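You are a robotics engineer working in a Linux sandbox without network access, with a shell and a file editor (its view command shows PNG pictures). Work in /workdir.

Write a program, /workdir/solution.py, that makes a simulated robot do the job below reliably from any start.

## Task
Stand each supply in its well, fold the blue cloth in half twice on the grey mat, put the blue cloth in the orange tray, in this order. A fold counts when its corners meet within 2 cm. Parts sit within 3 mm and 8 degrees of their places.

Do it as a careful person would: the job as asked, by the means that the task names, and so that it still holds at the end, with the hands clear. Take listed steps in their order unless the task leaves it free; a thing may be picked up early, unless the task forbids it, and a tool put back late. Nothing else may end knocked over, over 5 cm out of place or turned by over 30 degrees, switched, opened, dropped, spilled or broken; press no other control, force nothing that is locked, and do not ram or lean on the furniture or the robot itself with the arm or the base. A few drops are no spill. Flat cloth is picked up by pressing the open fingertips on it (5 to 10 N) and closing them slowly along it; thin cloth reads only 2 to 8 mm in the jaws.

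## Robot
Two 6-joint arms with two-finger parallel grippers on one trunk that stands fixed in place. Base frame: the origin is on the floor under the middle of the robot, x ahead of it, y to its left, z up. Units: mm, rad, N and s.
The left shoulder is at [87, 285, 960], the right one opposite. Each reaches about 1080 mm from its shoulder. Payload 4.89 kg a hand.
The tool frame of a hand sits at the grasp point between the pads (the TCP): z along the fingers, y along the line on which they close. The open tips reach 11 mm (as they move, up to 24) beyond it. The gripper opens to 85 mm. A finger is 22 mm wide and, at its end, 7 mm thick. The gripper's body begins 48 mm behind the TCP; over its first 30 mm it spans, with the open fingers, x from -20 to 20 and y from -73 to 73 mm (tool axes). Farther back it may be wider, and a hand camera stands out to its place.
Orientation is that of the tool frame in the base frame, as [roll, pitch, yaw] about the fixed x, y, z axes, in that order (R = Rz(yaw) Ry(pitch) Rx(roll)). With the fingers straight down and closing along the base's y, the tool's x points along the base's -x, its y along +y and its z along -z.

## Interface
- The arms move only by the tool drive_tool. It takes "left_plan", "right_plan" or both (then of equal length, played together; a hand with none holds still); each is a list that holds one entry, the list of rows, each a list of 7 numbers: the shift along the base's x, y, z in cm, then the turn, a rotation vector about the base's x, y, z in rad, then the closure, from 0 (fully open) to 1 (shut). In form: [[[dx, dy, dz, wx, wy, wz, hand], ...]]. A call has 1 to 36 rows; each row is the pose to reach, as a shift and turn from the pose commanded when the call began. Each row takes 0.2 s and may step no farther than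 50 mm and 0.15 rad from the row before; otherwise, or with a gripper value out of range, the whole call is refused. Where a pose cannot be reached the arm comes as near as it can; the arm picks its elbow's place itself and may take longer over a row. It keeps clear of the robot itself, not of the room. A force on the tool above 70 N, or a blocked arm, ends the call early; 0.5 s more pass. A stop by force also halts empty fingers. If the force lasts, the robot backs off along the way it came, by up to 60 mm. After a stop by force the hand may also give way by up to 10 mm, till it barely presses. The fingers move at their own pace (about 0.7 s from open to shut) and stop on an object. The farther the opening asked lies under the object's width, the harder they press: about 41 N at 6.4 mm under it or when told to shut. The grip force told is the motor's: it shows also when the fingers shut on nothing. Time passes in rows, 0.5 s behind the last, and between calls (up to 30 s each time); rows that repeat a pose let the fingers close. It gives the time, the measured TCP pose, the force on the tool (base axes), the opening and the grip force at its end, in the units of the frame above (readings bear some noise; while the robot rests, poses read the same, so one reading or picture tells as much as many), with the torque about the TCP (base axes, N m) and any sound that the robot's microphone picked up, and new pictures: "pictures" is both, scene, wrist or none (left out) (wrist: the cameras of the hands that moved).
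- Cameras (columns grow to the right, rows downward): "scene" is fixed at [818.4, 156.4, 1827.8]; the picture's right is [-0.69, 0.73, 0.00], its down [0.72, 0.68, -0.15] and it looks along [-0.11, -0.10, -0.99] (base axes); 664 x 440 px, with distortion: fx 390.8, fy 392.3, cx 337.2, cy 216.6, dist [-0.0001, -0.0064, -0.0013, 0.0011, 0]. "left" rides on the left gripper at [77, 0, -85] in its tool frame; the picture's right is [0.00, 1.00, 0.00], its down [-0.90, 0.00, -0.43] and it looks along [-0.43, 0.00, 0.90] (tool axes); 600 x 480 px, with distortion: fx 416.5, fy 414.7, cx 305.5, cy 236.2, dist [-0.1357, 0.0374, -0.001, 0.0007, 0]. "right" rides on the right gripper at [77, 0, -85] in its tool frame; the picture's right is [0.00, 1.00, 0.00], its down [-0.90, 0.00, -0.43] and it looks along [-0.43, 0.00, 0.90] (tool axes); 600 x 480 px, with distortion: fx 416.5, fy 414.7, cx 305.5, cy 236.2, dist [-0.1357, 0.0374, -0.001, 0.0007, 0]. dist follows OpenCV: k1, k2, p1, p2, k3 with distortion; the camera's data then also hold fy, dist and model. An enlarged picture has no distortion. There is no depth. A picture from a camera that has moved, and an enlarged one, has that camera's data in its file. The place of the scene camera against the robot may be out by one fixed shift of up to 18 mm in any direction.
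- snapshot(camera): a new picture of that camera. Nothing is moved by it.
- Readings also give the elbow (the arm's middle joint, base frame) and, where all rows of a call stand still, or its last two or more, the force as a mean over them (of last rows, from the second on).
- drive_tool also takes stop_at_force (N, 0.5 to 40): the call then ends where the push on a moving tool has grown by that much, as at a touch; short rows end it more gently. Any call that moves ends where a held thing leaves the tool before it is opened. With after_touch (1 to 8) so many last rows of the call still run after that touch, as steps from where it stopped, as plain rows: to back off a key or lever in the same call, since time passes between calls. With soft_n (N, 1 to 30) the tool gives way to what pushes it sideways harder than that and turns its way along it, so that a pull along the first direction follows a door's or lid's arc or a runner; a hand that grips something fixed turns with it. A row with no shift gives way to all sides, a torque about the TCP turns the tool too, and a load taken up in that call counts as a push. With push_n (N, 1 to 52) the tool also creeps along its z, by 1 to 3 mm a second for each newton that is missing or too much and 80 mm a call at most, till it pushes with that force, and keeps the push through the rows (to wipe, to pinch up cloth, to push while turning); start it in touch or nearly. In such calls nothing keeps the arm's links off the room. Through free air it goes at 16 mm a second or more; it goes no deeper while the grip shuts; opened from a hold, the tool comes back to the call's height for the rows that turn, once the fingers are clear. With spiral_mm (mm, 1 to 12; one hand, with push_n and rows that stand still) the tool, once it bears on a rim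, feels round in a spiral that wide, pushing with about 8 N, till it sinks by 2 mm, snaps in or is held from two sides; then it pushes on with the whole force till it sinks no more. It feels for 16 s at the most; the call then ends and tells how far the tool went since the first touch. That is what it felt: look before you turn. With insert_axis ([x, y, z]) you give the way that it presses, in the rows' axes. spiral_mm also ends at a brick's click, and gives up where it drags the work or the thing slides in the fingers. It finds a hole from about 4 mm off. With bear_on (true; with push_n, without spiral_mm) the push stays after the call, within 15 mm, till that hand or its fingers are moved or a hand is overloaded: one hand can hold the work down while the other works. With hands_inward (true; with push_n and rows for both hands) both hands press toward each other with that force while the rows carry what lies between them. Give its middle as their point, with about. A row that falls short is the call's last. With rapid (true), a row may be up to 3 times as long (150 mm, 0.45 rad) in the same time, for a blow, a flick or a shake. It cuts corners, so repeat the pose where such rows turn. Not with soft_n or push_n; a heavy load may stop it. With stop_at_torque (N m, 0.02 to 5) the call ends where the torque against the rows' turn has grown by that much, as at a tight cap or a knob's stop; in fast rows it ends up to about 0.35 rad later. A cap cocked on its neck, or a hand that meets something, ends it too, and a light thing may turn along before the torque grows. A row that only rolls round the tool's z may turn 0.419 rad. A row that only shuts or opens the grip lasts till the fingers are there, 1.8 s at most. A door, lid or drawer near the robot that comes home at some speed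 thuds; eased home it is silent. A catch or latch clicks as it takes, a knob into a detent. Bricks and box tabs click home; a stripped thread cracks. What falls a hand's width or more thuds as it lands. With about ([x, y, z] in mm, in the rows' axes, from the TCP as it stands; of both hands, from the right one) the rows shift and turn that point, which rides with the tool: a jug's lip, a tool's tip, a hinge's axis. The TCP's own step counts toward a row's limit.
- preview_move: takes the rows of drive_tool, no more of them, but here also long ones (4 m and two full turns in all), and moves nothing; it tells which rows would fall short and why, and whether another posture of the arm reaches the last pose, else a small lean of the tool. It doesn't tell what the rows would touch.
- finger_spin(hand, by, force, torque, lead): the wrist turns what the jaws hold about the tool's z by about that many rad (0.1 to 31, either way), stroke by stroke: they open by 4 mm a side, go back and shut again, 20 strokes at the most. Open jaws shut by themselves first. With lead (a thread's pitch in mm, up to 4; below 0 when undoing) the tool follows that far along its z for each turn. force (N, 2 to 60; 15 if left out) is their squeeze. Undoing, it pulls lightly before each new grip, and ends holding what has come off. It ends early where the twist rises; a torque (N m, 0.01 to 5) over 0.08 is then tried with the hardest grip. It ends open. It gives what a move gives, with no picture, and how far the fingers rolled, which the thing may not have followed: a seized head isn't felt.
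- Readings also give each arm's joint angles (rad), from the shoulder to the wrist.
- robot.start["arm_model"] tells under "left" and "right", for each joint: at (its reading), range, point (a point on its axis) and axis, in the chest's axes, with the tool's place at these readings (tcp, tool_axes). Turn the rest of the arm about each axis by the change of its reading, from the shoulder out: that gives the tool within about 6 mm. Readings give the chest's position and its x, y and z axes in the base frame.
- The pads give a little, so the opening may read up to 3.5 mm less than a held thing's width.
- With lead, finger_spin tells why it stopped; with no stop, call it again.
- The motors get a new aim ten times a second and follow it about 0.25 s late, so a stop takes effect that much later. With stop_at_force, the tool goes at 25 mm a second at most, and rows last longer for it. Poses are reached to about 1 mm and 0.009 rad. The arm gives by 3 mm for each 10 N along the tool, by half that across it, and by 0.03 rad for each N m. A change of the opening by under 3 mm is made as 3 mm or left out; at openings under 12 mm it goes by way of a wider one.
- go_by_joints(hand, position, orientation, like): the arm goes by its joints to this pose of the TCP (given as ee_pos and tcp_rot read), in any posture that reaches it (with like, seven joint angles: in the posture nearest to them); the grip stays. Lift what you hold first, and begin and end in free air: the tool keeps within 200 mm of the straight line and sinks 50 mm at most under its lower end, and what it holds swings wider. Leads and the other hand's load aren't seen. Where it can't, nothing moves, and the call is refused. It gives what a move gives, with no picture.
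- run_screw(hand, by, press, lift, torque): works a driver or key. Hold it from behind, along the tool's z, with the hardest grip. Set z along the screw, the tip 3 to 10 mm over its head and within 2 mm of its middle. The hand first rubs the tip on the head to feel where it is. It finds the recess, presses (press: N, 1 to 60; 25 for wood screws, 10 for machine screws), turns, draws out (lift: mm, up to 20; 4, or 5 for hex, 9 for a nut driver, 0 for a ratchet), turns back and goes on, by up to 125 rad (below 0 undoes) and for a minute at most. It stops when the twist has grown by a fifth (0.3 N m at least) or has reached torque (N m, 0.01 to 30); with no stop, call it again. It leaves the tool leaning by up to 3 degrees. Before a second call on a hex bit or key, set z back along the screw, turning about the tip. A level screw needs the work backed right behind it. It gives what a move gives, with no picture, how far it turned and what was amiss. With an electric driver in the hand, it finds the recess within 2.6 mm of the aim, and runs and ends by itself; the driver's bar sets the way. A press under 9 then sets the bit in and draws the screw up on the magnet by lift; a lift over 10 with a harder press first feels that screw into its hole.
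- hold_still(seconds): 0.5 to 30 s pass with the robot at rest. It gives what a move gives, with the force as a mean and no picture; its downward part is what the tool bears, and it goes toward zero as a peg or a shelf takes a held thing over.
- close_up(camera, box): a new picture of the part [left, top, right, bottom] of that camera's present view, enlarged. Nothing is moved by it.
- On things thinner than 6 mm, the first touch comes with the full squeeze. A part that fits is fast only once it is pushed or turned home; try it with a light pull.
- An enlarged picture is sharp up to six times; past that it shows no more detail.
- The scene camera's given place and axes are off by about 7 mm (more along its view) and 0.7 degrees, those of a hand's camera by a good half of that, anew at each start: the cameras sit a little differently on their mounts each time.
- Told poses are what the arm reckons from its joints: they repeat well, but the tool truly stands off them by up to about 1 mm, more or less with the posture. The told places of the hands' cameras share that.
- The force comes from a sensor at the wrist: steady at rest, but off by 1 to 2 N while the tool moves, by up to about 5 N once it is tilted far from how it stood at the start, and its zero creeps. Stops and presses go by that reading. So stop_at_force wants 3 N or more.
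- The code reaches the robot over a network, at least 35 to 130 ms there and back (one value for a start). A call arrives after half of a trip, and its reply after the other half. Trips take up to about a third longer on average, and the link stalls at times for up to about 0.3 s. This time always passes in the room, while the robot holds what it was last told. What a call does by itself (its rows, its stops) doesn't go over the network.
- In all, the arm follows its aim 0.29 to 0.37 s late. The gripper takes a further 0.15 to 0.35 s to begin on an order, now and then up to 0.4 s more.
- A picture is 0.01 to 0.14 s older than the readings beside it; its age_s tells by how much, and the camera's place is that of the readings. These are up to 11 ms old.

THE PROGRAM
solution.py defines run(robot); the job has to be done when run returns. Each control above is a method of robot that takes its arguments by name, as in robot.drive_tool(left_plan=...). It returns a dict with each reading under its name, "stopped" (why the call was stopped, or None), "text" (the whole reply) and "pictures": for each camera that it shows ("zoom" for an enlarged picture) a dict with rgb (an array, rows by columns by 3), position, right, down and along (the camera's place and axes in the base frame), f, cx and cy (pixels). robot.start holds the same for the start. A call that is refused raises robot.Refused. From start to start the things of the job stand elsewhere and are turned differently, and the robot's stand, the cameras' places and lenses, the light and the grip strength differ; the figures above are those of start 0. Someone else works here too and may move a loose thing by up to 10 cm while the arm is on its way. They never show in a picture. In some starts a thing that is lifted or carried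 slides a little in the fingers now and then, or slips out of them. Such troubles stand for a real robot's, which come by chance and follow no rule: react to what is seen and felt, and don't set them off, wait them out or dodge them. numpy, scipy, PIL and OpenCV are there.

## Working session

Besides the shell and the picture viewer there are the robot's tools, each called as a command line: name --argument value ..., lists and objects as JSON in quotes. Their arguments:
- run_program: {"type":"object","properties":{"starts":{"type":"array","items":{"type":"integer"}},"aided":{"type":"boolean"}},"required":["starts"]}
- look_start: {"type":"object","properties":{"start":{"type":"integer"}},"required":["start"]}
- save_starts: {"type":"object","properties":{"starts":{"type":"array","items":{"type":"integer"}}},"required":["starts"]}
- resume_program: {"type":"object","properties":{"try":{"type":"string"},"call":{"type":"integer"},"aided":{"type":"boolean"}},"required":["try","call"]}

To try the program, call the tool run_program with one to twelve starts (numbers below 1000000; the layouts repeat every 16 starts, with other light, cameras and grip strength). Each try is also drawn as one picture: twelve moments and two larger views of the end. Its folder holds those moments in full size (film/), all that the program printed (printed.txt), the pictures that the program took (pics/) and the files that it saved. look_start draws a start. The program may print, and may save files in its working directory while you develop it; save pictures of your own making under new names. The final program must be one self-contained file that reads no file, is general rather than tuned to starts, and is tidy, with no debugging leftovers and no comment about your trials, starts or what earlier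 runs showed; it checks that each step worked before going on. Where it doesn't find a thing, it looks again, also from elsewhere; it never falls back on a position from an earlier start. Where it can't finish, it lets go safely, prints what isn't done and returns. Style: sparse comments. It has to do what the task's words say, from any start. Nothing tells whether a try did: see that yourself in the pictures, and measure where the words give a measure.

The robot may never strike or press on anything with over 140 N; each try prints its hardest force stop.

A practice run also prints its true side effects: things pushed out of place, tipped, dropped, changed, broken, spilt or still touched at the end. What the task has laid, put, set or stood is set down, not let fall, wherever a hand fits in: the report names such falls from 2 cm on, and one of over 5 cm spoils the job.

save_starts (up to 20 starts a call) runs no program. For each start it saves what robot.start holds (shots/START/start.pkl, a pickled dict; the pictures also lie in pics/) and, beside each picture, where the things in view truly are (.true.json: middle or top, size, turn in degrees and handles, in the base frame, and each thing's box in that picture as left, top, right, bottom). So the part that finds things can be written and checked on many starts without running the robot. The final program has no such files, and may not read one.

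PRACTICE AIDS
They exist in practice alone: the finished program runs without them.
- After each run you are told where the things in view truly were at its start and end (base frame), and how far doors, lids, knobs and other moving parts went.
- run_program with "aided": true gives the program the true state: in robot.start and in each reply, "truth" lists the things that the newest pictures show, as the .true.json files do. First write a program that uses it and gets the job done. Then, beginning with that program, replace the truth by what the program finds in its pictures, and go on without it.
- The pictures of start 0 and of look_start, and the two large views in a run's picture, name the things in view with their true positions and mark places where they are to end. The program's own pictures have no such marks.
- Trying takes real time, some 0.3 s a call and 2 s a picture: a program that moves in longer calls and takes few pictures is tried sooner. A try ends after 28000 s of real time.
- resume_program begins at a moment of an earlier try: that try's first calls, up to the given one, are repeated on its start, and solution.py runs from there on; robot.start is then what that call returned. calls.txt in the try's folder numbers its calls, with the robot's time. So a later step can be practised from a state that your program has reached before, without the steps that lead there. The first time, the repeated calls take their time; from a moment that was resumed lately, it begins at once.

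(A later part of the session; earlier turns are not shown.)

```bash
cd /workdir && sed -n 380,710p src/e_cloth.py
```

```text
    """Spreads the cloth, folds it twice and puts it in the tray."""

    def __init__(self, bench):
        self.bench, self.body, self.plan = bench, bench.body, bench.plan
        self.above, self.edge = FromAbove(bench), FromTheEdge(bench)
        self.z = self.above.z
        self.folds, self.open_side = 0, np.zeros(2)
        self.looks, self.fresh_starts = 0, 0

    def look(self):
        bench = self.bench
        self.looks += 1
        if self.looks > MOST_LOOKS:
            raise Failure("the cloth would not come to lie flat and neat")
        bench.stand_back()
        near = bench.middle - 25 * bench.forward
        views = [self.body.enlarge(view, bench.square(near, (215, 230), self.z)) for view in bench.watch]
        sight = Sight(views, bench.white, near, self.z)
        seen(self, views, sight, near)
        return sight

    def moves(self, sight, shape):
        """Ways to open the cloth further, as promise, holds and job.

        Two neighbouring corners spread it. Drawn out by the middle of a hem, it tends to show two such corners.
        """
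        outline, count = shape.outline, len(shape.outline)
        corners = [corner for corner in sight.corners(shape)[:5] if corner.quality > 0.12]
        note("corners", *[(c.point.round(), round(heading(c.inward), 2), round(c.quality, 2)) for c in corners])
        indices = [np.linalg.norm(outline - corner.point[:2], axis=1).argmin() for corner in corners]
        spots = [(0.06 * c.quality, i + 115 * sign, np.pi / 2) for c, i in zip(corners, indices) for sign in (1, -1)]
        spots += [(0.06, i, self.plan.random.uniform(-np.pi, np.pi)) for i in self.plan.random.integers(count, size=3)]
        found = []
        for promise, i, turn in spots:
            before, point, after = outline[(i + np.array([-30, 0, 30])) % count]
            found.append((promise, [corner_hold(point, across(after - before), CORNER_INSET, turn)], DRAW_OUT))
        for (a, start), (b, end) in permutations(zip(corners, indices), 2):
            way = (end - start) % count
            if 115 < norm((b.point - a.point)[:2]) < SIDE + 14 and way < 380:
                holds = [corner_hold(c.point, c.inward, CORNER_INSET, k * np.pi / 4) for c, k in ((a, 1), (b, 3))]
                found.append((a.quality * b.quality / (1 + ((way - 240) / 70) ** 4), holds, SPREAD))
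        return found

    def bring_in_reach(self, middle, holds, job):
        """Slides the cloth to where the hands can take the holds, and gives the holds' new points."""
        found = []
        for inland, aside, turn in product((150, 110), (0, 60, -60), np.arange(-6, 7) * 0.5):
            goal = self.bench.place(inland, aside)
            moved = [Hold(goal + turned(h.point - middle, turn), h.axis + turn, h.way + turn, deeper=turned(h.deeper, turn))
                     for h in holds]
            if min(self.bench.inland(h.point) for h in moved) > 45:
                found += [(cost + abs(turn) / 8, goal, turn, moved) for cost, _ in self.above.grasps(moved)[:1]]
        for _, goal, turn, moved in sorted(found, key=lambda place: place[0])[:12]:
            if self.above.course(moved, job) and self.above.slide([Hold(middle, holds[0].axis + np.pi / 2)], (goal, turn)):
                return [h.point for h in moved]
        return []

    def open_further(self, sight, tries):
        """Lifts the cloth and lays it out once. The more it has been slid for better holds, the poorer ones will do."""
        def merit(move):
            promise, holds, _ = move
            again = len(holds) == len(meant) and cdist([h.point for h in holds], meant).min(1).max() < 55
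            return promise * (1 + 2 * again) * np.exp(min(0.15 * tries, 0.7) * self.plan.random.normal())

        meant, slides = [], 0
        while True:
            shape = sight.shape()
            moves = sorted(self.moves(sight, shape), key=merit, reverse=True)
            as_they_lie = [(move, False) for move in moves if slides and move[0] > moves[0][0] / 2.5 ** slides]
            for (promise, holds, job), may_slide in as_they_lie + [(move, True) for move in moves]:
                course = min(self.bench.inland(h.point) for h in holds) > 30 and self.above.course(holds, job)
                if course:
                    note("MOVE", promise, job[:2], [h.point.round() for h in holds])
                    return self.above.lay_out(course, job)
                meant = may_slide and self.bring_in_reach(shape.outline.mean(0), holds, job)
                if meant:
                    break
            else:
                raise Failure("the cloth lies out of reach")
            sight, slides = self.look(), slides + 1

    def square_up(self, corners, slack):
        """Draws out the side or diagonal that falls short the most; False if none does."""
        sides = np.linalg.norm(corners - np.roll(corners, -1, 0), axis=1)
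        diagonals = np.linalg.norm(corners[:2] - corners[2:], axis=1)
        needs = [(SIDE + 1 - side, i, (i + 1) % 4) for i, side in enumerate(sides)]
        needs += [(max(diagonals.mean(), (SIDE + 1) * np.sqrt(2)) - length, i, i + 2) for i, length in enumerate(diagonals)]
        inner = corners + 0.2 * (corners.mean(0) - corners)
        note("QUAD", sides.round(), diagonals.round())
        return any(need > 4 + slack and self.above.tug(inner[[i, j]], need + 3) for need, i, j in sorted(needs, reverse=True))

    def comb(self, middle, way):
        """Lets the corner on that side hang over the table's edge, where it falls open, and draws the cloth back.

        Gives the turn that this has made.
        """
        bench = self.bench
        turn = wrap(bench.angle + np.pi - way)
        note("COMB")
        if not self.above.slide([Hold(middle, way - np.pi / 2)], *[(bench.place(inland, 0), turn) for inland in (185, 50)]):
            return 0.0
        for inland, axis in product((125, 90, 50), (np.pi / 2, 1.0, -1.0)):
            if self.above.slide([Hold(bench.place(inland, 0), bench.angle + axis)], (bench.place(inland + 140, 0), 0.0)):
                break
        return turn

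    def smooth(self, least_share):
        """Combs, brushes and tugs a sheet that is open enough. Gives the last sight, and whether it lies flat and square."""
        tugs, brushes, combed, tugged = 0, 0, [], False
        while True:
            sight = self.look()
            shape = sight.shape()
            share = area(shape.outline) / SIDE ** 2
            if share < min(least_share + 0.065 * tugs, 0.76):
                return sight, False
            corners = quadrangle(shape)
            middle, spots = corners.mean(0), np.vstack([corners, full_square(shape)])
            missing = cdist(spots, shape.outline).min(1) + np.minimum(self.bench.inland(spots), 0) - np.repeat([14, 24], 4)
            tucked = missing[:8 if tugged else 4].max() > 0
            ways = [heading(spot - middle) for spot in spots]
            combings = np.array([sum(abs(wrap(way - old)) < 0.7 for old in combed) for way in ways])
            turned_up = corners[(missing[:4] > 0) & (combings[:4] > brushes)]
            note("blunt", missing.round(), combings, share)
            if len(turned_up):
                self.above.brush(turned_up[0], middle - turned_up[0])
                brushes += 1
            elif tucked and share > 0.76 and len(combed) < (2 if share < 0.84 else 5):
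                way = ways[(missing - 30 * combings).argmax()]
                turn = self.comb(middle, way)
                combed, tugged = [old + turn for old in combed + [way]], False
            elif tugs < 6 + len(combed) and self.square_up(corners, min(tugs, 5) / 2):
                tugs, tugged = tugs + 1, True
            else:
                return sight, share > 0.97 and not tucked

    def spread(self):
        """Opens the cloth till it lies flat and square, and gives its corners."""
        lifts = 0
        while True:
            sight, flat = self.smooth(0.76 - 0.065 * min(lifts, 2))
            if flat:
                return quadrangle(sight.shape())
            self.open_further(sight, lifts)
            lifts += 1

    def fold_course(self, corners, open_side):
        """The corners run anticlockwise from the near left one. If need be, a strip is led by its open side alone."""
        inset = FOLD_INSET * unit(corners[1] - corners[0])
        both = [corners[[0, 3]] + inset, corners[[1, 2]] - inset]
        alone = [corners[[1, 2]] - 2 * inset] if inset @ open_side > 0 else [corners[[0, 3]] + 2 * inset]
        for sides, pull in product([both] + [alone] * int(open_side.any()), (0, 35, 66)):
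            cost, frames = self.edge.course(*(self.edge.fold_paths(*side, pull) for side in sides))
            if frames:
                return cost + pull / 50 + 3 * (sides is alone), frames
        return np.inf, None

    def at_edge(self, corners, aside):
        """The turn and the new corners that let the first side overhang the table's edge."""
        points = corners - corners.mean(0)
        turn = wrap(self.bench.angle - np.pi / 2 - heading(points[1] - points[0]))
        points = np.array([turned(point, turn) for point in points])
        return turn, points + self.bench.place(-points[0] @ self.bench.forward - SIDE_OVERHANG[self.folds], aside)

    def shove(self, corners, goal, turn):
        """Slides the flat cloth's middle to the goal; an open sheet with both hands if they can."""
        middle, sides = corners.mean(0), [corners[1] - corners[0], corners[2] - corners[1]]
        options = [[Hold(middle + sign * 0.35 * side, heading(side) + np.pi / 2) for sign in (1, -1)]
                   for side in sides if area(corners) > 0.75 * SIDE ** 2]
        return any(self.above.slide(holds, (goal, turn)) for holds in options + [[Hold(middle, heading(sides[1]))]])

    def fold(self, corners):
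        """Slides one end over the table's edge and lays it on the other end."""
        bench = self.bench
        found, costs = [], {}
        for first, aside in product(range(4), (0, -55, 55, -110, 110)):
            points = np.roll(corners, first, 0)
            turn, goal = self.at_edge(points, aside)
            if norm(points[2] - points[1]) > 0.9 * SIDE and abs(aside) + norm(points[1] - points[0]) / 2 < MAT_HALF[1] + 5:
                if aside not in costs:
                    costs[aside] = self.fold_course(goal, turned(self.open_side, turn))[0]
                found.append((costs[aside] + abs(turn) / 3 + norm((goal - points).mean(0)) / 400, points, aside))
        cost, corners, aside = min(found, key=lambda way: way[0])
        note("costs", costs)
        for tries in range(4):
            turn, goal = self.at_edge(corners, aside)
            if tries and abs(bench.inland(corners[:2]) + SIDE_OVERHANG[self.folds]).max() < 2.5 + tries:
                break
            if not self.shove(corners, goal.mean(0), turn):
                return False
            self.open_side = turned(self.open_side, turn)
            rel(self, "edge", bench.forward)
            corners = quadrangle(self.look().shape())
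            corners = corners[cdist(goal, corners).argmin(1)]
            note("seen overhang", -bench.inland(corners[:2]))
            for near, far in ((0, 3), (1, 2)):
                corners[near] = corners[far] + unit(corners[near] - corners[far]) * norm(goal[near] - goal[far])
            note("overhang", -bench.inland(corners[:2]), corners.round().ravel())
        pleated = self.folds == 0 and norm(corners[1] - corners[0]) < SIDE - 18
        frames = not pleated and self.edge.bite(lambda: self.fold_course(corners, self.open_side), self.folds)
        if not frames:
            self.shove(corners, corners.mean(0) + 60 * bench.forward, 0.0)
            return False
        shifts = dict(zip(frames[0], self.corrections(corners, frames[1].values())))
        self.edge.lay(frames[2:4] + [{h: shifted(frame[h], shifts[h]) for h in frame} for frame in frames[4:]])
        self.open_side = unit(self.open_side + bench.forward)
        return True

    def corrections(self, corners, poses):
        """Looks at the cloth in the jaws: how far from the planned place each hand has to lay its corner."""
        bench, axes = self.bench, np.array([self.bench.forward, across(self.bench.forward)])
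        view = self.body.enlarge(bench.scene, at(1.2 * corners - 0.2 * corners.mean(0), self.z))
        keep("held", (vdump(self.body, [view]), bench.white, corners.mean(0), self.z, tcloth(self.body.state), (corners, axes, list(poses))))
        outline = Sight([view], bench.white, corners.mean(0), self.z + 2 * self.folds).outlines[0]
        errors = corner_errors(outline @ axes.T, corners @ axes.T)
        shifts = errors[[3, 2]] + errors[:2] * [1, -1]
        shifts = shifts[cdist([pose[:2] for pose in poses], corners[:2]).argmin(1)]
        shifts[:, 1] = shifts[:, 1].mean()
        note("CORR", errors.round(1).ravel(), shifts.round(1).ravel())
        return np.clip(shifts, -10, 10) @ axes

    def flatten(self, corners, z):
        middle = corners.mean(0)
        for corner in corners:
            if (corner - middle) @ self.open_side > 45:
                self.above.pat(corner, middle - corner, z)

    def tray(self):
        for withdraw in (self.plan.park, self.bench.stand_back, self.plan.park):
            withdraw()
            tray = find_tray(self.body.look("scene"), self.bench)
            if tray:
                return tray
        raise Failure("the tray was not found")

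    def stow(self, corners):
        """Slides the open corner over the table's edge, lifts the cloth by it and lays it in the tray."""
        bench, middle, tray = self.bench, corners.mean(0), self.tray()
        inward = middle - corners[(corners @ self.open_side).argmax()]
        found = []
        for swing, aside in product((0, -0.25, 0.25), (0, -45, 45, -90, 90)):
            way = turned(bench.forward, swing)
            tip = bench.place(0, aside) - TIP_OVERHANG * way
            goal, turn = tip + norm(inward) * way, wrap(heading(way) - heading(inward))
            cost = self.edge.course(self.edge.carry_paths(tip, way, *tray))[0]
            found.append((cost + abs(turn) / 6 + abs(swing) / 2 + norm(goal - middle) / 400, goal, turn, tip, way))
        for cost, goal, turn, tip, way in sorted(found, key=lambda way: way[0]):
            if cost < np.inf and self.above.slide([Hold(middle, heading(inward) + np.pi / 2)], (goal, turn)):
                break
        else:
            raise Failure("the tray is out of reach")
        self.open_side = -way
        rel(self, "edge", bench.forward)
        if norm(self.look().shape().centre - goal) > 12:
            note("MISSED slide")
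            return False
        frames = self.edge.bite(lambda: self.edge.course(self.edge.carry_paths(tip, way, *tray)), self.folds)
        if frames is None:
            self.above.slide([Hold(goal, heading(way) + np.pi / 2)], (goal + 80 * bench.forward, 0.0))
            return False
        self.edge.carry(frames[2:5])
        self.open_side = unit(next(iter(frames[-1].values()))[:2] - tray[0])
        shift = tray_shift(self.body.look("scene"), bench, *tray)
        note("tray shift", shift)
        self.edge.lay([{h: shifted(pose, shift) for h, pose in frame.items()} for frame in frames[4:]])
        return True

    def neat(self, shape, z, allowance):
        """Presses the open corners down and tells whether they meet: layers that lie askew make the outline grow."""
        bench, sides = self.bench, np.array([SIDE / self.folds, SIDE / 2])
        rel(self, f'F{self.folds}', self.bench.forward)
        if abs(shape.sides - sides).max() > 25 or shape.fill < 0.85:
            return False
        self.flatten(quadrangle(shape), z)
        rel(self, f'P{self.folds}', self.bench.forward)
        view = bench.look_down(at(shape.centre, z), 200 + 0.8 * sides[0], 0.12)
        view = self.body.enlarge(view, at(shape.centre + 1.25 * (shape.outline - shape.centre), z))
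        keep({HALF_ALLOWANCE: 'f1', QUARTER_ALLOWANCE: 'f2'}.get(allowance, 'tray'), (vdump(self.body, [view]), bench.white, shape.centre, self.z, tcloth(self.body.robot.snapshot(camera='scene')), self.open_side))
        shape = Sight([view], bench.white, shape.centre, z + 2).shape()
        excess = shape.sides - sides
        note("NEAT", self.folds, excess.round(1), round(shape.fill, 3))
        return excess.sum() < allowance + self.fresh_starts / 2 and excess.min() > -4 and shape.fill > 0.9

    def from_above(self, near):
        """The cloth's shape as the scene camera sees it with the arms drawn back."""
        self.plan.park()
        view = self.body.enlarge(self.bench.scene, self.bench.square(near, 330, self.z))
        return Sight([view], self.bench.white, near, self.z + 4).shape()

    def settled(self):
        """Tells whether the cloth lies folded in the tray; if not, it is brought back to the mat."""
        centre, angle = self.tray()
        halves = np.array([along(angle), across(along(angle))]) * TRAY_SIDE / 2
        shape = self.from_above((centre + self.bench.middle) / 2)
        if beyond(shape.outline, centre, halves).max() < -4 and self.neat(shape, self.z + 5, STOWED_ALLOWANCE):
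            return True
        self.fetch(shape, lambda point: abs(beyond(point, centre, halves)))
        return False

    def fetch(self, shape, room):
        """Pinches the cloth up where there is room, near its open corner, and lays it on the mat."""
        holds = [corner_hold(point, shape.outline.mean(0) - point, 34) for point in shape.outline[::12]]
        holds.sort(key=lambda hold: -10 * min(room(hold.point), 40) - hold.point @ self.open_side)
        course = next(filter(None, (self.above.course([hold], DRAW_OUT) for hold in holds)), None)
        if course:
            self.above.lay_out(course, DRAW_OUT)

    def fold_and_stow(self):
        """Goes on from what each step has left; a fold that is not neat is spread out again."""
        misses = 0
        while True:
            shape = self.folds and misses < 3 and self.look().shape()
            if shape and self.neat(shape, self.z + 3 * (self.folds - 1), (HALF_ALLOWANCE, QUARTER_ALLOWANCE)[self.folds - 1]):
                corners = quadrangle(shape)
            else:
                self.folds, self.open_side, misses = 0, np.zeros(2), 0
                self.fresh_starts += 1
                corners = self.spread()
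            if not (self.fold if self.folds < 2 else self.stow)(corners):
                misses += 1
            elif self.folds < 2:
                self.folds, misses = self.folds + 1, 0
            elif self.settled():
                return
            else:
                self.folds = 0
```

```bash
cd /workdir && cat src/dbg.py src/h_run.py src/exp.py src/logwrap.py; cat build.sh gs.sh
```

```text
import time, pickle, os
T0 = time.time()
np.set_printoptions(precision=3, suppress=True, linewidth=200)
def note(*a):
    print(f"[{time.time()-T0:.0f}]", *[np.round(x,2) if isinstance(x,float) else x for x in a], flush=True)
def tthing(state, name):
    for t in state.get('truth') or []:
        if t['name'] == name: return t
def tcloth(state): return tthing(state,'blue cloth')
def rep(b, tag, hands=HANDS):
    s = b.state
    t = None if NOCLOTH else tcloth(s)
    extra = [l for l in s['text'].split('\n') if not any(l.startswith(k) for k in ('clock','left_','right_','chest','left joints','right joints'))]
    f=lambda v,n=0: ' '.join(f'{x:.{n}f}' for x in v)
    print(f"[{time.time()-T0:.0f}|{s.get('clock')}] {tag}:", *[f"{h[0].upper()}({f(b.pose(h)[:3],1)};{f(b.pose(h)[3:],2)}) F({f(s[h+'_ft_force'],1)}) w{s[h+'_gripper_width']}" for h in hands], *[e[:28] if 'as much' in e else e[:200] for e in extra], ('|'.join(f(c) for c in t['own_corners']), t['lies_open'], t['top_z']) if t and 'own_corners' in t else t or '', flush=True)
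def fix_start(robot):
    if 'arm_model' not in robot.start:
        robot.start['arm_model'] = pickle.load(open('/workdir/shots/0/start.pkl','rb'))['arm_model']
def layout():
    return int(os.getcwd().split('start')[-1].split('_')[0]) % 16
NKEEP=[0]
def keep(tag, obj):
    NKEEP[0]+=1
    pickle.dump(tuple(tuple(o) if isinstance(o,tuple) else o for o in obj), open(f'k{NKEEP[0]:03d}_{tag}.pkl','wb'))
def vdump(b, views): return [(v.picture, v.camera, b.error[v.camera]) for v in views]
QUICK=False;NOCLOTH=False
def peek(be, cams=('scene',)):
    for c in cams:
        if c=='scene': be.body.enlarge(be.scene, be.square(be.middle, 200, be.z))
        else: be.body.look(c)
def tr(b):
    t=tcloth(b.robot.snapshot(camera='scene')) if b.robot.start.get('truth') else None
    if t: note('TRUE', '|'.join(' '.join(f'{x:.0f}' for x in c) for c in t['own_corners']), t['lies_open'], t['top_z'])
def save_bench(be):
    d={k:v for k,v in be.__dict__.items() if k not in('body','plan','scene','watch','views')}
    pickle.dump((d, vdump(be.body,be.watch), be.body.error), open('bench.pkl','wb'))
def load_bench(b, path):
    d,w,e=pickle.load(open(path,'rb'))
    be=Bench.__new__(Bench); be.__dict__.update(d); be.body=b; b.error.update(e); be.plan=Planner(b,be.table); be.plan.front=np.r_[along(be.angle), be.middle @ along(be.angle) - 215]
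    be.watch=[View(*x) for x in w]; be.scene=be.watch[0]; return be
def get_bench(b):
    import glob
    if b.robot.start['clock']>1:
        n=os.getcwd().split('start')[-1].split('_')[0]
        return load_bench(b, sorted(glob.glob(f'/workdir/runs/*_start{n}/bench.pkl'))[-1])
    be=Bench(b); be.calibrate(); save_bench(be); return be
def variant():
    q=open('/workdir/variants.txt').read().strip().split('\n')
    open('/workdir/variants.txt','w').write('\n'.join(q[1:] or q))
    note('VARIANT',q[0]); return eval('dict('+q[0]+')')
def gaps(b):
    c=np.array(tcloth(b.robot.snapshot(camera='scene'))['own_corners']); note('GAPS', *[f'{i}{j}:{norm(c[i]-c[j]):.0f}' for i,j in combinations(range(4),2)])
def seen(c, views, sight, near):
    b=c.body; t=tcloth(b.robot.snapshot(camera='scene')) if b.robot.start.get('truth') else None
    keep("look", (vdump(b, views), c.bench.white, near, c.z, t, c.open_side))
    sh=sight.shape()
    note(f'SEEN k{NKEEP[0]}', sh.centre.round(), sh.sides.round(), round(area(sh.outline)/62500,2), tfmt(t))
def tfmt(t):
    if not t: return ''
    c=np.array(t['own_corners'])
    return '|'.join(' '.join(f'{x:.0f}' for x in k) for k in c)+f" open {t['lies_open']} gaps "+' '.join(f'{norm(c[i]-c[j]):.0f}' for i,j in ((0,1),(2,3),(0,3),(1,2),(0,2),(1,3)))
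def rel(c, tag, d):
    t=tcloth(c.body.robot.snapshot(camera='scene'))
    if t:
        k=np.array(t['own_corners']); d=unit(d); q=(k[:,:2]-k[:,:2].mean(0))@np.array([d,across(d)]).T
        note('REL',tag,'|'.join(f'{a:.0f} {b:.0f} {z-743:.0f}' for (a,b),z in zip(q,k[:,2])), tfmt(t).split('open')[1])
LEAD1=0.;LEAD2=2.
MAXT=5;MAXS=3;TWICE=False
def tsup(b,sp):
    for t in (b.robot.snapshot(camera='scene').get('truth') if b.robot.start.get('truth') else []):
        if sp.name in t['name']: note('TRUE',sp.name,t['centre'],t['yaw'],'tilt',t.get('tilt'))
MAXF=12
FORCE=[]
def forced(a):
    if a in FORCE: FORCE.remove(a); note('FORCED'); return True
    return False
def startno(): return int(os.getcwd().split('start')[-1].split('_')[0])

FUMBLE=0; FUMBLED=set()
def fumble(S,sp,route):
    if sp in FUMBLED or len(FUMBLED)>=FUMBLE: return None
    FUMBLED.add(sp); b=S.body; h=S.hand
    rng=np.random.default_rng(int(os.getcwd().split('start')[-1].split('_')[0])*7+len(FUMBLED))
    part=rng.uniform(0.1,0.7); p=route[0]+(route[1]-route[0])*part
    p[4:]+=rng.choice([-1,1])*0.5*along(p[3]+(np.pi/2 if sp.half_length and b.width(h)<30 else 0))
    b.move(h,route[0],p,speed=90); b.grip([h],70,70,70); b.move(h,raised(b.aim[h],50)); b.grip([h],0); note('FUMBLE',sp.name,p)
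    return 'dropped'

MOST_LOOKS=40


# ---------------------------------------------------------------- the job

def let_go(body):
    """Sets down whatever a hand still holds."""
    for hand in HANDS:
        if body.opening[hand] == 0 and body.width(hand) > 0.5:
            body.move(hand, raised(body.aim[hand], min(USUAL_TABLE_HEIGHT + 10 - body.aim[hand][2], 0)), stop_at_force=5)
            body.grip([hand], body.width(hand) + 16)
            body.move(hand, raised(body.aim[hand], 110))


def run(robot):
    body, bench = Body(robot), None
    steps = ["standing the supplies in their wells", "folding the cloth twice", "putting the cloth in the tray"]
    undone = steps
    try:
        bench = Bench(body)
        bench.calibrate()
        supplies, cloth = Supplies(bench), Cloth(bench)
        supplies.stand_all()
        try:
            cloth.fold_and_stow()
        finally:
            undone = steps[1 + (cloth.folds == 2):]
        undone = steps[:1]
        supplies.stand_all()
        print("Done: the supplies stand in their wells and the cloth lies folded in the tray.")
    except (Failure, robot.Refused) as reason:
        print(f"Not done: {', '.join(undone)} ({reason}).")
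        let_go(body)
    if bench:
        bench.plan.park()

MAXT=25
MAXF=9
def run(robot):
    b = Body(robot)
    be = get_bench(b)
    be.plan.things=np.array([[*be.middle+turned([30,y],be.angle),790,45] for y in (230,280,330,380,430)])
    Cloth(be).fold_and_stow()
    be.plan.park()

_run = run
def run(robot):
    import sys, traceback
    keep = sys.stdout
    sys.stdout = open('log.txt', 'w', buffering=1)
    fix_start(robot)
    try:
        _run(robot)
    except Exception:
        traceback.print_exc(file=sys.stdout); traceback.print_exc(file=keep)
    finally:
        sys.stdout = keep
#!/bin/bash
cd /workdir/src && cat "$@" > ../solution.py && python3 -m py_compile ../solution.py && date
#!/bin/bash
# one line per start: max gaps and neatness
cd /workdir; python3 - "$@" <<'PY'
import sys,glob,re
for n in sys.argv[1:]:
  for r in sorted(glob.glob(f'runs/{n}_start*'),key=lambda r:int(re.search(r'start(\d+)',r)[1])):
    out=[]
    for l in open(r+'/log.txt'):
        w=l.split()
        if len(w)<2: continue
        if w[1]=='REL':
            g=[int(x) for x in l.split('gaps')[1].split()]
            if w[2] in('F1','P1'): out.append(f'{w[2]}:{min(max(g[0:2]),max(g[2:4]))}')
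            elif w[2]!='edge': out.append(f'{w[2][:2]}:{max(g)}')
        elif w[1]=='NEAT': out.append('('+' '.join(l.split('NEAT')[1].replace('[',' ').replace(']',' ').split()[1:])+')')
        elif w[1]=='MOVE': out.append('S' if '(250.0' in l else 'T' if '(320.0' in l else 'D')
        elif w[1] in('tugged:',): out.append('t')
        elif w[1] in('COMB','ALONE','brushed:','FORCED','MISSED','STOPPED:','TRAVEL','NOREPLAN'): out.append(w[1][:4])
        elif w[1]=='flat': out.append('w'+'/'.join(re.findall(r' w([0-9.]+)',l)))
        elif 'Failure:' in l or 'Error' in l or 'Not done' in l: out.append(l.strip()[:70])
    print(r.split('start')[1]+':',' '.join(out))
PY
```

```bash
cd /workdir && cat src/c_room.py src/d_see.py
```

```text
# ---------------------------------------------------------------- the bench

USUAL_TABLE_HEIGHT = 740.0
MAT_HALF = np.array([175.0, 180.0])
MAT_THICKNESS = 2.0


def balanced(rgb, white):
    """Shares of red, green and blue, with the given colour as neutral."""
    rgb = (np.asarray(rgb, np.float32) + 2) / (white + 2)
    return rgb / rgb.sum(-1, keepdims=True)


def blobs(mask, least=1):
    """The mask's connected parts, largest first."""
    count, labels, stats, _ = cv2.connectedComponentsWithStats(mask.astype(np.uint8))
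    order = sorted(range(1, count), key=lambda i: -stats[i, cv2.CC_STAT_AREA])
    return [labels == i for i in order if stats[i, cv2.CC_STAT_AREA] >= least]


def find_mat(view, z):
    """Middle and direction of the dark square on the light table."""
    centre = view.on_level(view.c, z)
    best = (0.0, None, None)
    for angle in heading(centre) + np.radians(np.arange(-45, 45, 2.0)):
        grid = Grid(centre, 750, 5.0, angle)
        grey = np.log(view.sample(at(grid.points, z)).min(-1) + 10)
        sides = []
        for axis, sign in product((0, 1), (1, -1)):
            rise = np.roll(grey, -2 * sign, 1 - axis) - np.roll(grey, 2 * sign, 1 - axis)
            rise = ndimage.uniform_filter1d(np.clip(rise, -0.3, 0.6), 64, axis)
            sides.append(np.roll(rise, -sign * int(MAT_HALF[axis] / grid.step), 1 - axis))
        score = cv2.blur(np.mean(sides, 0), (3, 3))
        row, column = np.unravel_index(score.argmax(), score.shape)
        if score[row, column] > best[0]:
            best = (score[row, column], grid.points[row, column], angle)
    score, middle, angle = best
    if score < 0.36:
        return None
    return middle, heading(middle) + wrap(angle - heading(middle), np.pi / 2)


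def mat_edges(view, middle, angle, z, search):
    """Pixels on each side of the mat, as {side: pixels}."""
    found = {}
    out = np.arange(-search - 6, search + 6.1, 0.5)
    spots = np.linspace(-160, 160, 41)
    for side in range(4):
        normal = along(angle + side * np.pi / 2)
        foot = middle + normal * MAT_HALF[side % 2] + np.outer(spots, across(normal))
        points = at(foot[:, None] + out[:, None] * normal, z)
        rgb = sum(view.sample(points + at(across(normal) * k, 0)) for k in (-2, -1, 0, 1, 2)) / 5
        grey = ndimage.gaussian_filter1d(rgb.mean(-1), 2.5, axis=1)
        rise = np.gradient(grey, axis=1)
        peak = 12 + rise[:, 12:-12].argmax(1)
        rows = np.arange(len(spots))
        inner, outer = rgb[rows, peak - 11], rgb[rows, peak + 11]
        ratio = outer.mean(1) / (inner.mean(1) + 1)
        good = (ratio > 1.45) & (ratio < 3.2) & (abs(balanced(inner, outer) - 1 / 3).max(1) < 0.06)
        good &= view.shows(points[rows, peak - 11]) & view.shows(points[rows, peak + 11])
        a, b, c = (rise[rows, peak + k] for k in (-1, 0, 1))
        offset = out[peak] + np.clip(0.25 * (a - c) / np.minimum(a - 2 * b + c, -1e-6), -0.5, 0.5)
        agree = np.zeros(len(spots), bool)
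        for i, j in combinations(np.flatnonzero(good)[::2], 2):
            line = offset[i] + (offset[j] - offset[i]) * (spots - spots[i]) / (spots[j] - spots[i])
            near = good & (abs(offset - line) < 0.9)
            agree = near if near.sum() > agree.sum() else agree
        if agree.sum() >= 9:
            found[side] = view.project(at(foot + offset[:, None] * normal, z))[agree]
    return found


def adjust(views, mat, height_doubt):
    """Fits the mat (x, y, z, angle, half sides) and each camera's mounting error to the mat's edges."""
    cameras = sorted({view.camera for view in views})
    doubt = [60.0, 60.0, height_doubt, 0.1, 0.3, 0.3]
    for camera in cameras:
        doubt += [14.0] * 3 + [0.012] * 3 if camera == "scene" else [3.5] * 3 + [0.006] * 3
    doubt = np.array(doubt)
    first = np.r_[mat, np.zeros(6 * len(cameras))]

    def unpack(x):
        values = first + x * doubt
        errors = dict(zip(cameras, values[6:].reshape(-1, 6)))
        return values[:6], errors, [View(v.picture, v.camera, errors[v.camera]) for v in views]

    def misses(x):
        fit, _, moved = unpack(x)
        return np.concatenate([
            (view.on_level(pixels, fit[2]) - fit[:2]) @ along(fit[3] + side * np.pi / 2) - fit[4 + side % 2]
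            for view, sides in zip(moved, edges) for side, pixels in sides.items()])

    x = np.zeros(len(first))
    for search in (34, 10, 4):
        fit, _, moved = unpack(x)
        edges = [mat_edges(view, fit[:2], fit[3], fit[2], search) for view in moved]
        if not any(edges):
            raise Failure("the mat's edges are not visible")
        x = optimize.least_squares(lambda x: np.r_[misses(x) / 0.8, x], x, loss="soft_l1", f_scale=2.0).x
    return unpack(x)[:2] + (float(np.median(abs(misses(x)))),)


class Bench:
    """Where the mat and the table are, and from where they are watched."""

    def __init__(self, body):
        self.body = body
        self.plan = Planner(body, USUAL_TABLE_HEIGHT)
        self.z = USUAL_TABLE_HEIGHT + MAT_THICKNESS
        self.scene = body.look("scene")
        found = find_mat(self.scene, self.z)
        if found is None:
            self.plan.park()
            self.scene = body.look("scene")
            found = find_mat(self.scene, self.z)
        if found is None:
            raise Failure("the mat was not found")
        self.middle, self.angle = found
        self.posts = self.find_posts()

    @property
    def table(self):
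        return self.z - MAT_THICKNESS

    @property
    def forward(self):
        return along(self.angle)

    def inland(self, points):
        """How far the points lie behind the table's near edge."""
        return points @ self.forward - self.plan.front[2]

    def place(self, inland, aside):
        return self.middle + turned([inland - self.inland(self.middle), aside], self.angle)

    def square(self, centre, half, z):
        return at([centre + turned(np.multiply(s, half), self.angle) for s in product((-1, 1), repeat=2)], z)

    def shade(self, balls, points):
        """The share of the points that the balls hide from the scene camera."""
        sights = points - self.scene.pos
        sights /= np.linalg.norm(sights, axis=1, keepdims=True)
        centres = balls[:, :3] - self.scene.pos
        apart = (centres ** 2).sum(1) - (sights @ centres.T) ** 2
        return float((apart < (balls[:, 3] + 15) ** 2).any(1).mean())

    def lookouts(self, hand, centre, slants):
        """Cost, pose and balls of the poses from which the hand sees an area; hiding it from the scene camera costs."""
        area = at(Grid(centre, 210, 35.0, self.angle).points.reshape(-1, 2), self.z)
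        arm = self.body.arm[hand]
        straight = heading(centre - arm.base[:2]) + 0.3 * np.sign(arm.offset)
        for swing, slant in product(np.arange(-5, 6) * 0.2, slants):
            pose = self.plan.camera_pose(hand, at(centre, self.z), straight + swing, slant, 490, 0.1)
            balls = self.plan.clear(hand, pose, 25)
            if balls is not None:
                yield 30 * self.shade(balls, area) + swing ** 2 + 2 * slant, pose, balls

    def find_posts(self):
        """A pose for each hand that looks at the mat."""
        lists = [self.lookouts(hand, self.middle, (0.5, 0.62, 0.75)) for hand in HANDS]
        for pair in sorted(product(*lists), key=lambda pair: pair[0][0] + pair[1][0]):
            if gap(pair[0][2], pair[1][2]) > 90:
                return {h: choice[1] for h, choice in zip(HANDS, pair)}
        raise Failure("the hands cannot look at the mat")

    def stand_back(self):
        if not self.plan.travel(self.posts, FULL_OPENING):
            raise Failure("the arms cannot get clear")

    def look_down(self, target, distance, above=0.0):
        """A picture from as straight above the target as a hand can get."""
        body = self.body
        hands = sorted(HANDS, key=lambda h: norm(target - body.arm[h].base))
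        for slant, hand, swing in product((0.0, 0.15, 0.3, 0.45), hands, (0, 0.4, -0.4, 0.8, -0.8, 1.6, -1.6)):
            pose = self.plan.camera_pose(hand, target, heading(target - body.arm[hand].base) + swing, slant, distance, above)
            if self.plan.approach({hand: pose}, FULL_OPENING):
                body.grip([hand], FULL_OPENING)
                return body.look(hand)
        raise Failure("no hand can look closely")

    def calibrate(self):
        """Views the mat from several sides and corrects the cameras by it."""
        body, plan = self.body, self.plan
        self.stand_back()
        self.watch = [self.scene] + [body.look(h) for h in HANDS]
        views = [body.enlarge(self.scene, self.square(self.middle - 20 * self.forward, (220, 195), self.z))] + self.watch[1:]
        if QUICK: return self.refit(views, 0.5)
        self.refit(views, 40.0)
        height_doubt = 0.01 if self.feel_height() else 40.0
        self.stand_back()
        for hand in HANDS:
            for swings in ((1.9, 1.6, 1.3, 1.0, 0.7, 0.4), (-1.9, -1.6, -1.3, -1.0, -0.7, -0.4)):
                for swing, slant in product(swings, (0.35, 0.2, 0.5)):
                    target = at(self.middle - 40 * along(self.angle), self.z)
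                    pose = plan.camera_pose(hand, target, self.posts[hand][3] + swing, slant, 400, 0.05)
                    balls = plan.clear(hand, pose)
                    other = body.arm[OTHER[hand]].balls(body.aim[OTHER[hand]])
                    if balls is not None and gap(balls, other) > 40 and plan.travel({hand: pose}):
                        body.grip([hand], FULL_OPENING)
                        views.append(body.look(hand))
                        break
            self.stand_back()
        self.refit(views, height_doubt)

    def feel_height(self):
        """Touches the mat where it is bare."""
        body, grid = self.body, Grid(self.middle, 170, 5.0, self.angle)
        colours = self.scene.sample(at(grid.points, self.z)) / self.white["scene"]
        room = grid.step * ndimage.distance_transform_edt(np.pad(abs(np.log(colours + 0.01)).max(-1) < 0.35, 1))[1:-1, 1:-1]
        merit = np.minimum(room, 50) - self.inland(grid.points) / 20
        point = at(grid.points[np.unravel_index(merit.argmax(), merit.shape)], self.z)
        hand = min(HANDS, key=lambda h: norm(point - body.arm[h].base))
        pose = make_pose(point, heading(point - body.arm[hand].base))
        if not self.plan.approach({hand: raised(pose, 130)}, 0):
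            return False
        body.move(hand, raised(pose, 16), speed=120, dwell=1)
        touched = body.move(hand, raised(pose, -16), speed=8, stop_at_force=4)
        rep(body, "felt", [hand])
        if touched:
            self.z = body.pose(hand)[2]
        body.move(hand, raised(pose, 130))
        return bool(touched)

    def refit(self, views, height_doubt):
        mat, errors, miss = adjust(views, np.r_[self.middle, self.z, self.angle, MAT_HALF], height_doubt)
        note("mat", mat, miss, errors)
        if miss > 1.0:
            raise Failure("the cameras do not agree on the mat")
        self.middle, self.z, self.angle = mat[:2], mat[2], mat[3]
        self.plan.table = self.table
        self.plan.front = self.table_edge(View(views[0].picture, "scene", errors["scene"]))
        self.body.error.update(errors)
        self.scene = View(self.scene.picture, "scene", errors["scene"])
        self.white = {view.camera: self.mat_colour(view) for view in views}

    def table_edge(self, view):
        """The inward normal of the table's near edge, and its offset."""
        out = np.arange(MAT_HALF[0] + 8, MAT_HALF[0] + 120, 0.5)
        points = at([[self.middle + turned([-x, y], self.angle) for x in out] for y in range(-150, 151, 5)], self.table)
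        fall = -ndimage.gaussian_filter1d(np.median(view.sample(points).mean(-1), 0), 2.0, order=1)
        note("table edge", out[fall.argmax()])
        return np.r_[self.forward, self.middle @ self.forward - out[fall.argmax()]]

    def mat_colour(self, view):
        points = at(Grid(self.middle, 150, 6.0, self.angle).points, self.z)
        return np.median(view.sample(points)[view.shows(points)], 0)



# ---------------------------------------------------------------- seeing the cloth

SIDE = 250.0
TRAY_SIDE = 200.0
TRAY_HEIGHT = 20.0
Corner = namedtuple("Corner", "point inward quality")
Shape = namedtuple("Shape", "centre angle sides fill outline")


def blueness(view, white):
    shares = balanced(cv2.GaussianBlur(view.rgb.astype(np.float32), (0, 0), 0.8) + 4, white)
    return shares[..., 2] - shares[..., 0]


def cloth_outline(view, white, near, z):
    """The cloth's silhouette in pixels, or None."""
    blue = blueness(view, white)
    lead = blue - np.maximum(0.48 * ndimage.maximum_filter(blue, 5), 0.05)
    mask = np.uint8(cv2.resize(lead, None, fx=3, fy=3, interpolation=cv2.INTER_CUBIC) > 0)
    mask = cv2.morphologyEx(mask, cv2.MORPH_CLOSE, cv2.getStructuringElement(cv2.MORPH_ELLIPSE, (15, 15)))
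    for contour in sorted(cv2.findContours(mask, cv2.RETR_EXTERNAL, cv2.CHAIN_APPROX_NONE)[0],
                          key=cv2.contourArea, reverse=True)[:4]:
        pixels = (contour[:, 0] - 1) / 3
        outline = view.on_level(pixels, z)
        if area(outline) > 2500 and norm(outline.mean(0) - near) < 300:
            return pixels
    return None


def area(outline):
    return abs(cv2.contourArea(outline.astype(np.float32)))


def evenly(outline):
    """The outline anticlockwise, with a point each millimetre."""
    outline = ndimage.gaussian_filter1d(outline, 2.0, axis=0, mode="wrap")
    if cv2.contourArea(outline.astype(np.float32), True) < 0:
        outline = outline[::-1]
    closed = np.vstack([outline, outline[:1]])
    way = np.r_[0, np.cumsum(np.linalg.norm(np.diff(closed, axis=0), axis=1))]
    return np.stack([np.interp(np.arange(0, way[-1]), way, column) for column in closed.T], -1)


def cross(a, b):
    return a[..., 0] * b[..., 1] - a[..., 1] * b[..., 0]


def tips(outline):
    """Pointed places of an even outline: apex, the two edges' directions and bluntness."""
    ahead, behind = np.roll(outline, -7, 0) - outline, outline - np.roll(outline, 7, 0)
    bend = np.arctan2(cross(behind, ahead), (ahead * behind).sum(1))
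    found = []
    for i in np.flatnonzero((bend > 0.55) & (bend == ndimage.maximum_filter1d(bend, 13, mode="wrap"))):
        lines = []
        for sign in (1, -1):
            points = outline[(i + sign * np.arange(3, 19)) % len(outline)]
            _, spread, axes = np.linalg.svd(points - points.mean(0))
            lines.append((points.mean(0), axes[0] * np.sign(axes[0] @ (points[-1] - points[0])), spread[1] / 4))
        (p, u, crooked_u), (q, v, crooked_v) = lines
        if cross(u, v) > 0.25:
            apex = p + u * cross(q - p, v) / cross(u, v)
            blunt = np.linalg.norm(outline - apex, axis=1).min() * norm(u - v)
            found.append((apex, u, v, blunt + 3 * (crooked_u + crooked_v)))
    return found


def beyond(points, centre, halves):
    """How far the points lie outside a parallelogram (negative inside); halves lead to the middles of its sides."""
    normals = np.linalg.inv(halves)
    return ((abs((points - centre) @ normals) - 1) / np.linalg.norm(normals, axis=0)).max(-1)


def fit_sheet(shape, side=None):
    """Middle and halves of the parallelogram that most of the outline runs along, with equal sides if given."""
    def halves(x):
        return np.array([half if side is None else unit(half) * side / 2 for half in x[2:].reshape(2, 2)])

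    axes = np.array([along(shape.angle), across(along(shape.angle))])
    shifts = [np.zeros(2)] if side is None else [(side - shape.sides) / 2 * s for s in product((-1, 1), repeat=2)]
    fits = [optimize.least_squares(lambda x: beyond(shape.outline[::3], x[:2], halves(x)),
                                   np.r_[shape.centre + shift @ axes, (axes * shape.sides[:, None] / 2).ravel()],
                                   loss="cauchy", f_scale=2.5) for shift in shifts]
    x = min(fits, key=lambda fit: fit.cost).x
    return x[:2], halves(x)


def full_square(shape):
    """Where the corners of a mostly open sheet would be if nothing were tucked in."""
    centre, halves = fit_sheet(shape, SIDE)
    return centre + CORNER_SIGNS @ halves


def meeting(rays):
    """The point nearest to the rays, each an origin and a direction."""
    flats = [np.eye(len(way)) - np.outer(unit(way), unit(way)) for _, way in rays]
    return np.linalg.lstsq(sum(flats), sum(flat @ origin for flat, (origin, _) in zip(flats, rays)), rcond=None)[0]


def quadrangle(shape):
    """Where the corners of a nearly flat sheet belong, going by the edges that lead to each."""
    centre, halves = fit_sheet(shape)
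    shares = (shape.outline - centre) @ np.linalg.inv(halves)
    corners = []
    for signs in CORNER_SIGNS:
        edges = []
        for out, on in permutations((shares * signs).T):
            points = shape.outline[(on > 0.1 * out) & (on < 0.75 * out)].astype(np.float32)
            edges.append(cv2.fitLine(points, cv2.DIST_HUBER, 0, 0.01, 0.01).reshape(2, 2)[::-1])
        corners.append(meeting(edges))
    return np.array(corners)


def corner_errors(outline, corners):
    """How far the hems next to the corners lie from where these are taken to be; the sheet lies along the axes."""
    errors = np.zeros((4, 2))
    for i, axis in product(range(4), range(2)):
        signs = np.sign(corners[i] - corners.mean(0))
        out = (outline - corners[i]) * signs
        hem = out[(abs(out[:, axis]) < 14) & (out[:, 1 - axis] > (-45, -25)[axis]), axis]
        if len(hem) > 15:
            errors[i, axis] = signs[axis] * np.percentile(hem, 75)
    return errors


class Sight:
    """The cloth as several cameras see it at one time."""

    def __init__(self, views, whites, near, z):
        self.z = z
        seen = [(view, cloth_outline(view, whites[view.camera], near, z)) for view in views]
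        self.views = [view for view, pixels in seen if pixels is not None]
        self.outlines = [evenly(view.on_level(pixels, z)) for view, pixels in seen if pixels is not None]
        if not self.views:
            raise Failure("the cloth was not found")

    def shape(self):
        """The rectangle around what all cameras take for cloth."""
        grid = Grid(self.outlines[0].mean(0), 260, 1.0)
        votes = []
        for view, outline in zip(self.views, self.outlines):
            inside = cv2.fillPoly(np.zeros(grid.points.shape[:2], np.uint8), [np.int32(grid.cell(outline).round())], 1)
            votes.append(np.where(view.shows(at(grid.points, self.z)), 4 * inside.astype(int) - 3, 0))
        mask = (sum(votes) > 0).astype(np.uint8)
        contour = max(cv2.findContours(mask, cv2.RETR_EXTERNAL, cv2.CHAIN_APPROX_NONE)[0], key=len)
        outline = evenly(grid.place(contour[:, 0]))
        centre, sides, degrees = cv2.minAreaRect(outline.astype(np.float32))
        angle = np.radians(degrees + 90 * (sides[1] > sides[0]))
        return Shape(np.array(centre), angle, np.sort(sides)[::-1], area(outline) / np.prod(sides), outline)

    def corners(self, shape):
        """Corners of the silhouette on which at least two cameras agree, best first."""
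        marks = [(view, *tip) for view, outline in zip(self.views, self.outlines) for tip in tips(outline)
                 if view.shows(at(tip[0], self.z), 12)]
        found = []
        for group in (*combinations(marks, 3), *combinations(marks, 2)):
            if len({mark[0] for mark in group}) < len(group):
                continue
            rays = [(view.pos, at(apex, self.z) - view.pos) for view, apex, *_ in group]
            point = meeting(rays)
            height = point[2] - self.z
            if not -9 < height < 45 or max(norm(np.cross(point - o, unit(way))) for o, way in rays) > 2 * len(group):
                continue
            inward = unit(sum(unit(u + v) * unit(way)[2] ** 8 for (_, _, u, v, _), (_, way) in zip(group, rays)))
            quality = sum(np.exp(-((np.arccos(u @ v) - 1.62) / 0.5) ** 2) / (1 + (blunt / 5) ** 2)
                          for _, _, u, v, blunt in group)
            fan = [point[:2] + r * turned(inward, a) for r, a in product((12, 22, 32), np.linspace(-0.5, 0.5, 5))]
            flat = np.mean([cv2.pointPolygonTest(shape.outline.astype(np.float32), p, False) > 0 for p in fan])
            found.append(Corner(point, inward, quality * (0.3 + 0.7 * flat ** 2) / (1 + (max(height, 0) / 40) ** 2)))
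        if area(shape.outline) > 0.6 * SIDE ** 2:
            square = full_square(shape)
            found += [Corner(at(shape.outline[apart.argmin()], self.z), unit(square.mean(0) - point), 1.5)
                      for point, apart in zip(square, cdist(square, shape.outline)) if apart.min() < 14]
        kept = []
        for corner in sorted(found, key=lambda corner: -corner.quality):
            if all(norm(corner.point - other.point) > 15 for other in kept):
                kept.append(corner)
        return kept


def orange(view, bench, grid):
    shares = balanced(view.sample(at(grid.points, bench.table + TRAY_HEIGHT)), bench.white[view.camera])
    return (shares[..., 0] > 0.47) & (shares[..., 1] > shares[..., 2] + 0.04)


def find_tray(view, bench):
    """Middle and direction of the tray, or None."""
    grid = Grid(bench.middle, 600, 2.0, bench.angle)
    for blob in blobs(orange(view, bench, grid), 2000):
        centre, sides, degrees = cv2.minAreaRect(grid.points[blob].astype(np.float32))
        note("tray", centre, sides, degrees)
        if abs(np.subtract(sides, TRAY_SIDE)).max() < 14:
            return np.array(centre), np.radians(degrees)
    return None


def tray_shift(view, bench, centre, angle):
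    """The least shift of the tray that accounts for all that shows of it."""
    grid = Grid(centre, 230, 2.0, angle)
    size = int(TRAY_SIDE / grid.step) + 7
    inside = cv2.boxFilter(np.float32(orange(view, bench, grid)), -1, (size, size), normalize=False, borderType=cv2.BORDER_CONSTANT)
    shifts = grid.points[inside > inside.max() - 30] - centre
    return shifts[np.linalg.norm(shifts, axis=1).argmin()]
```

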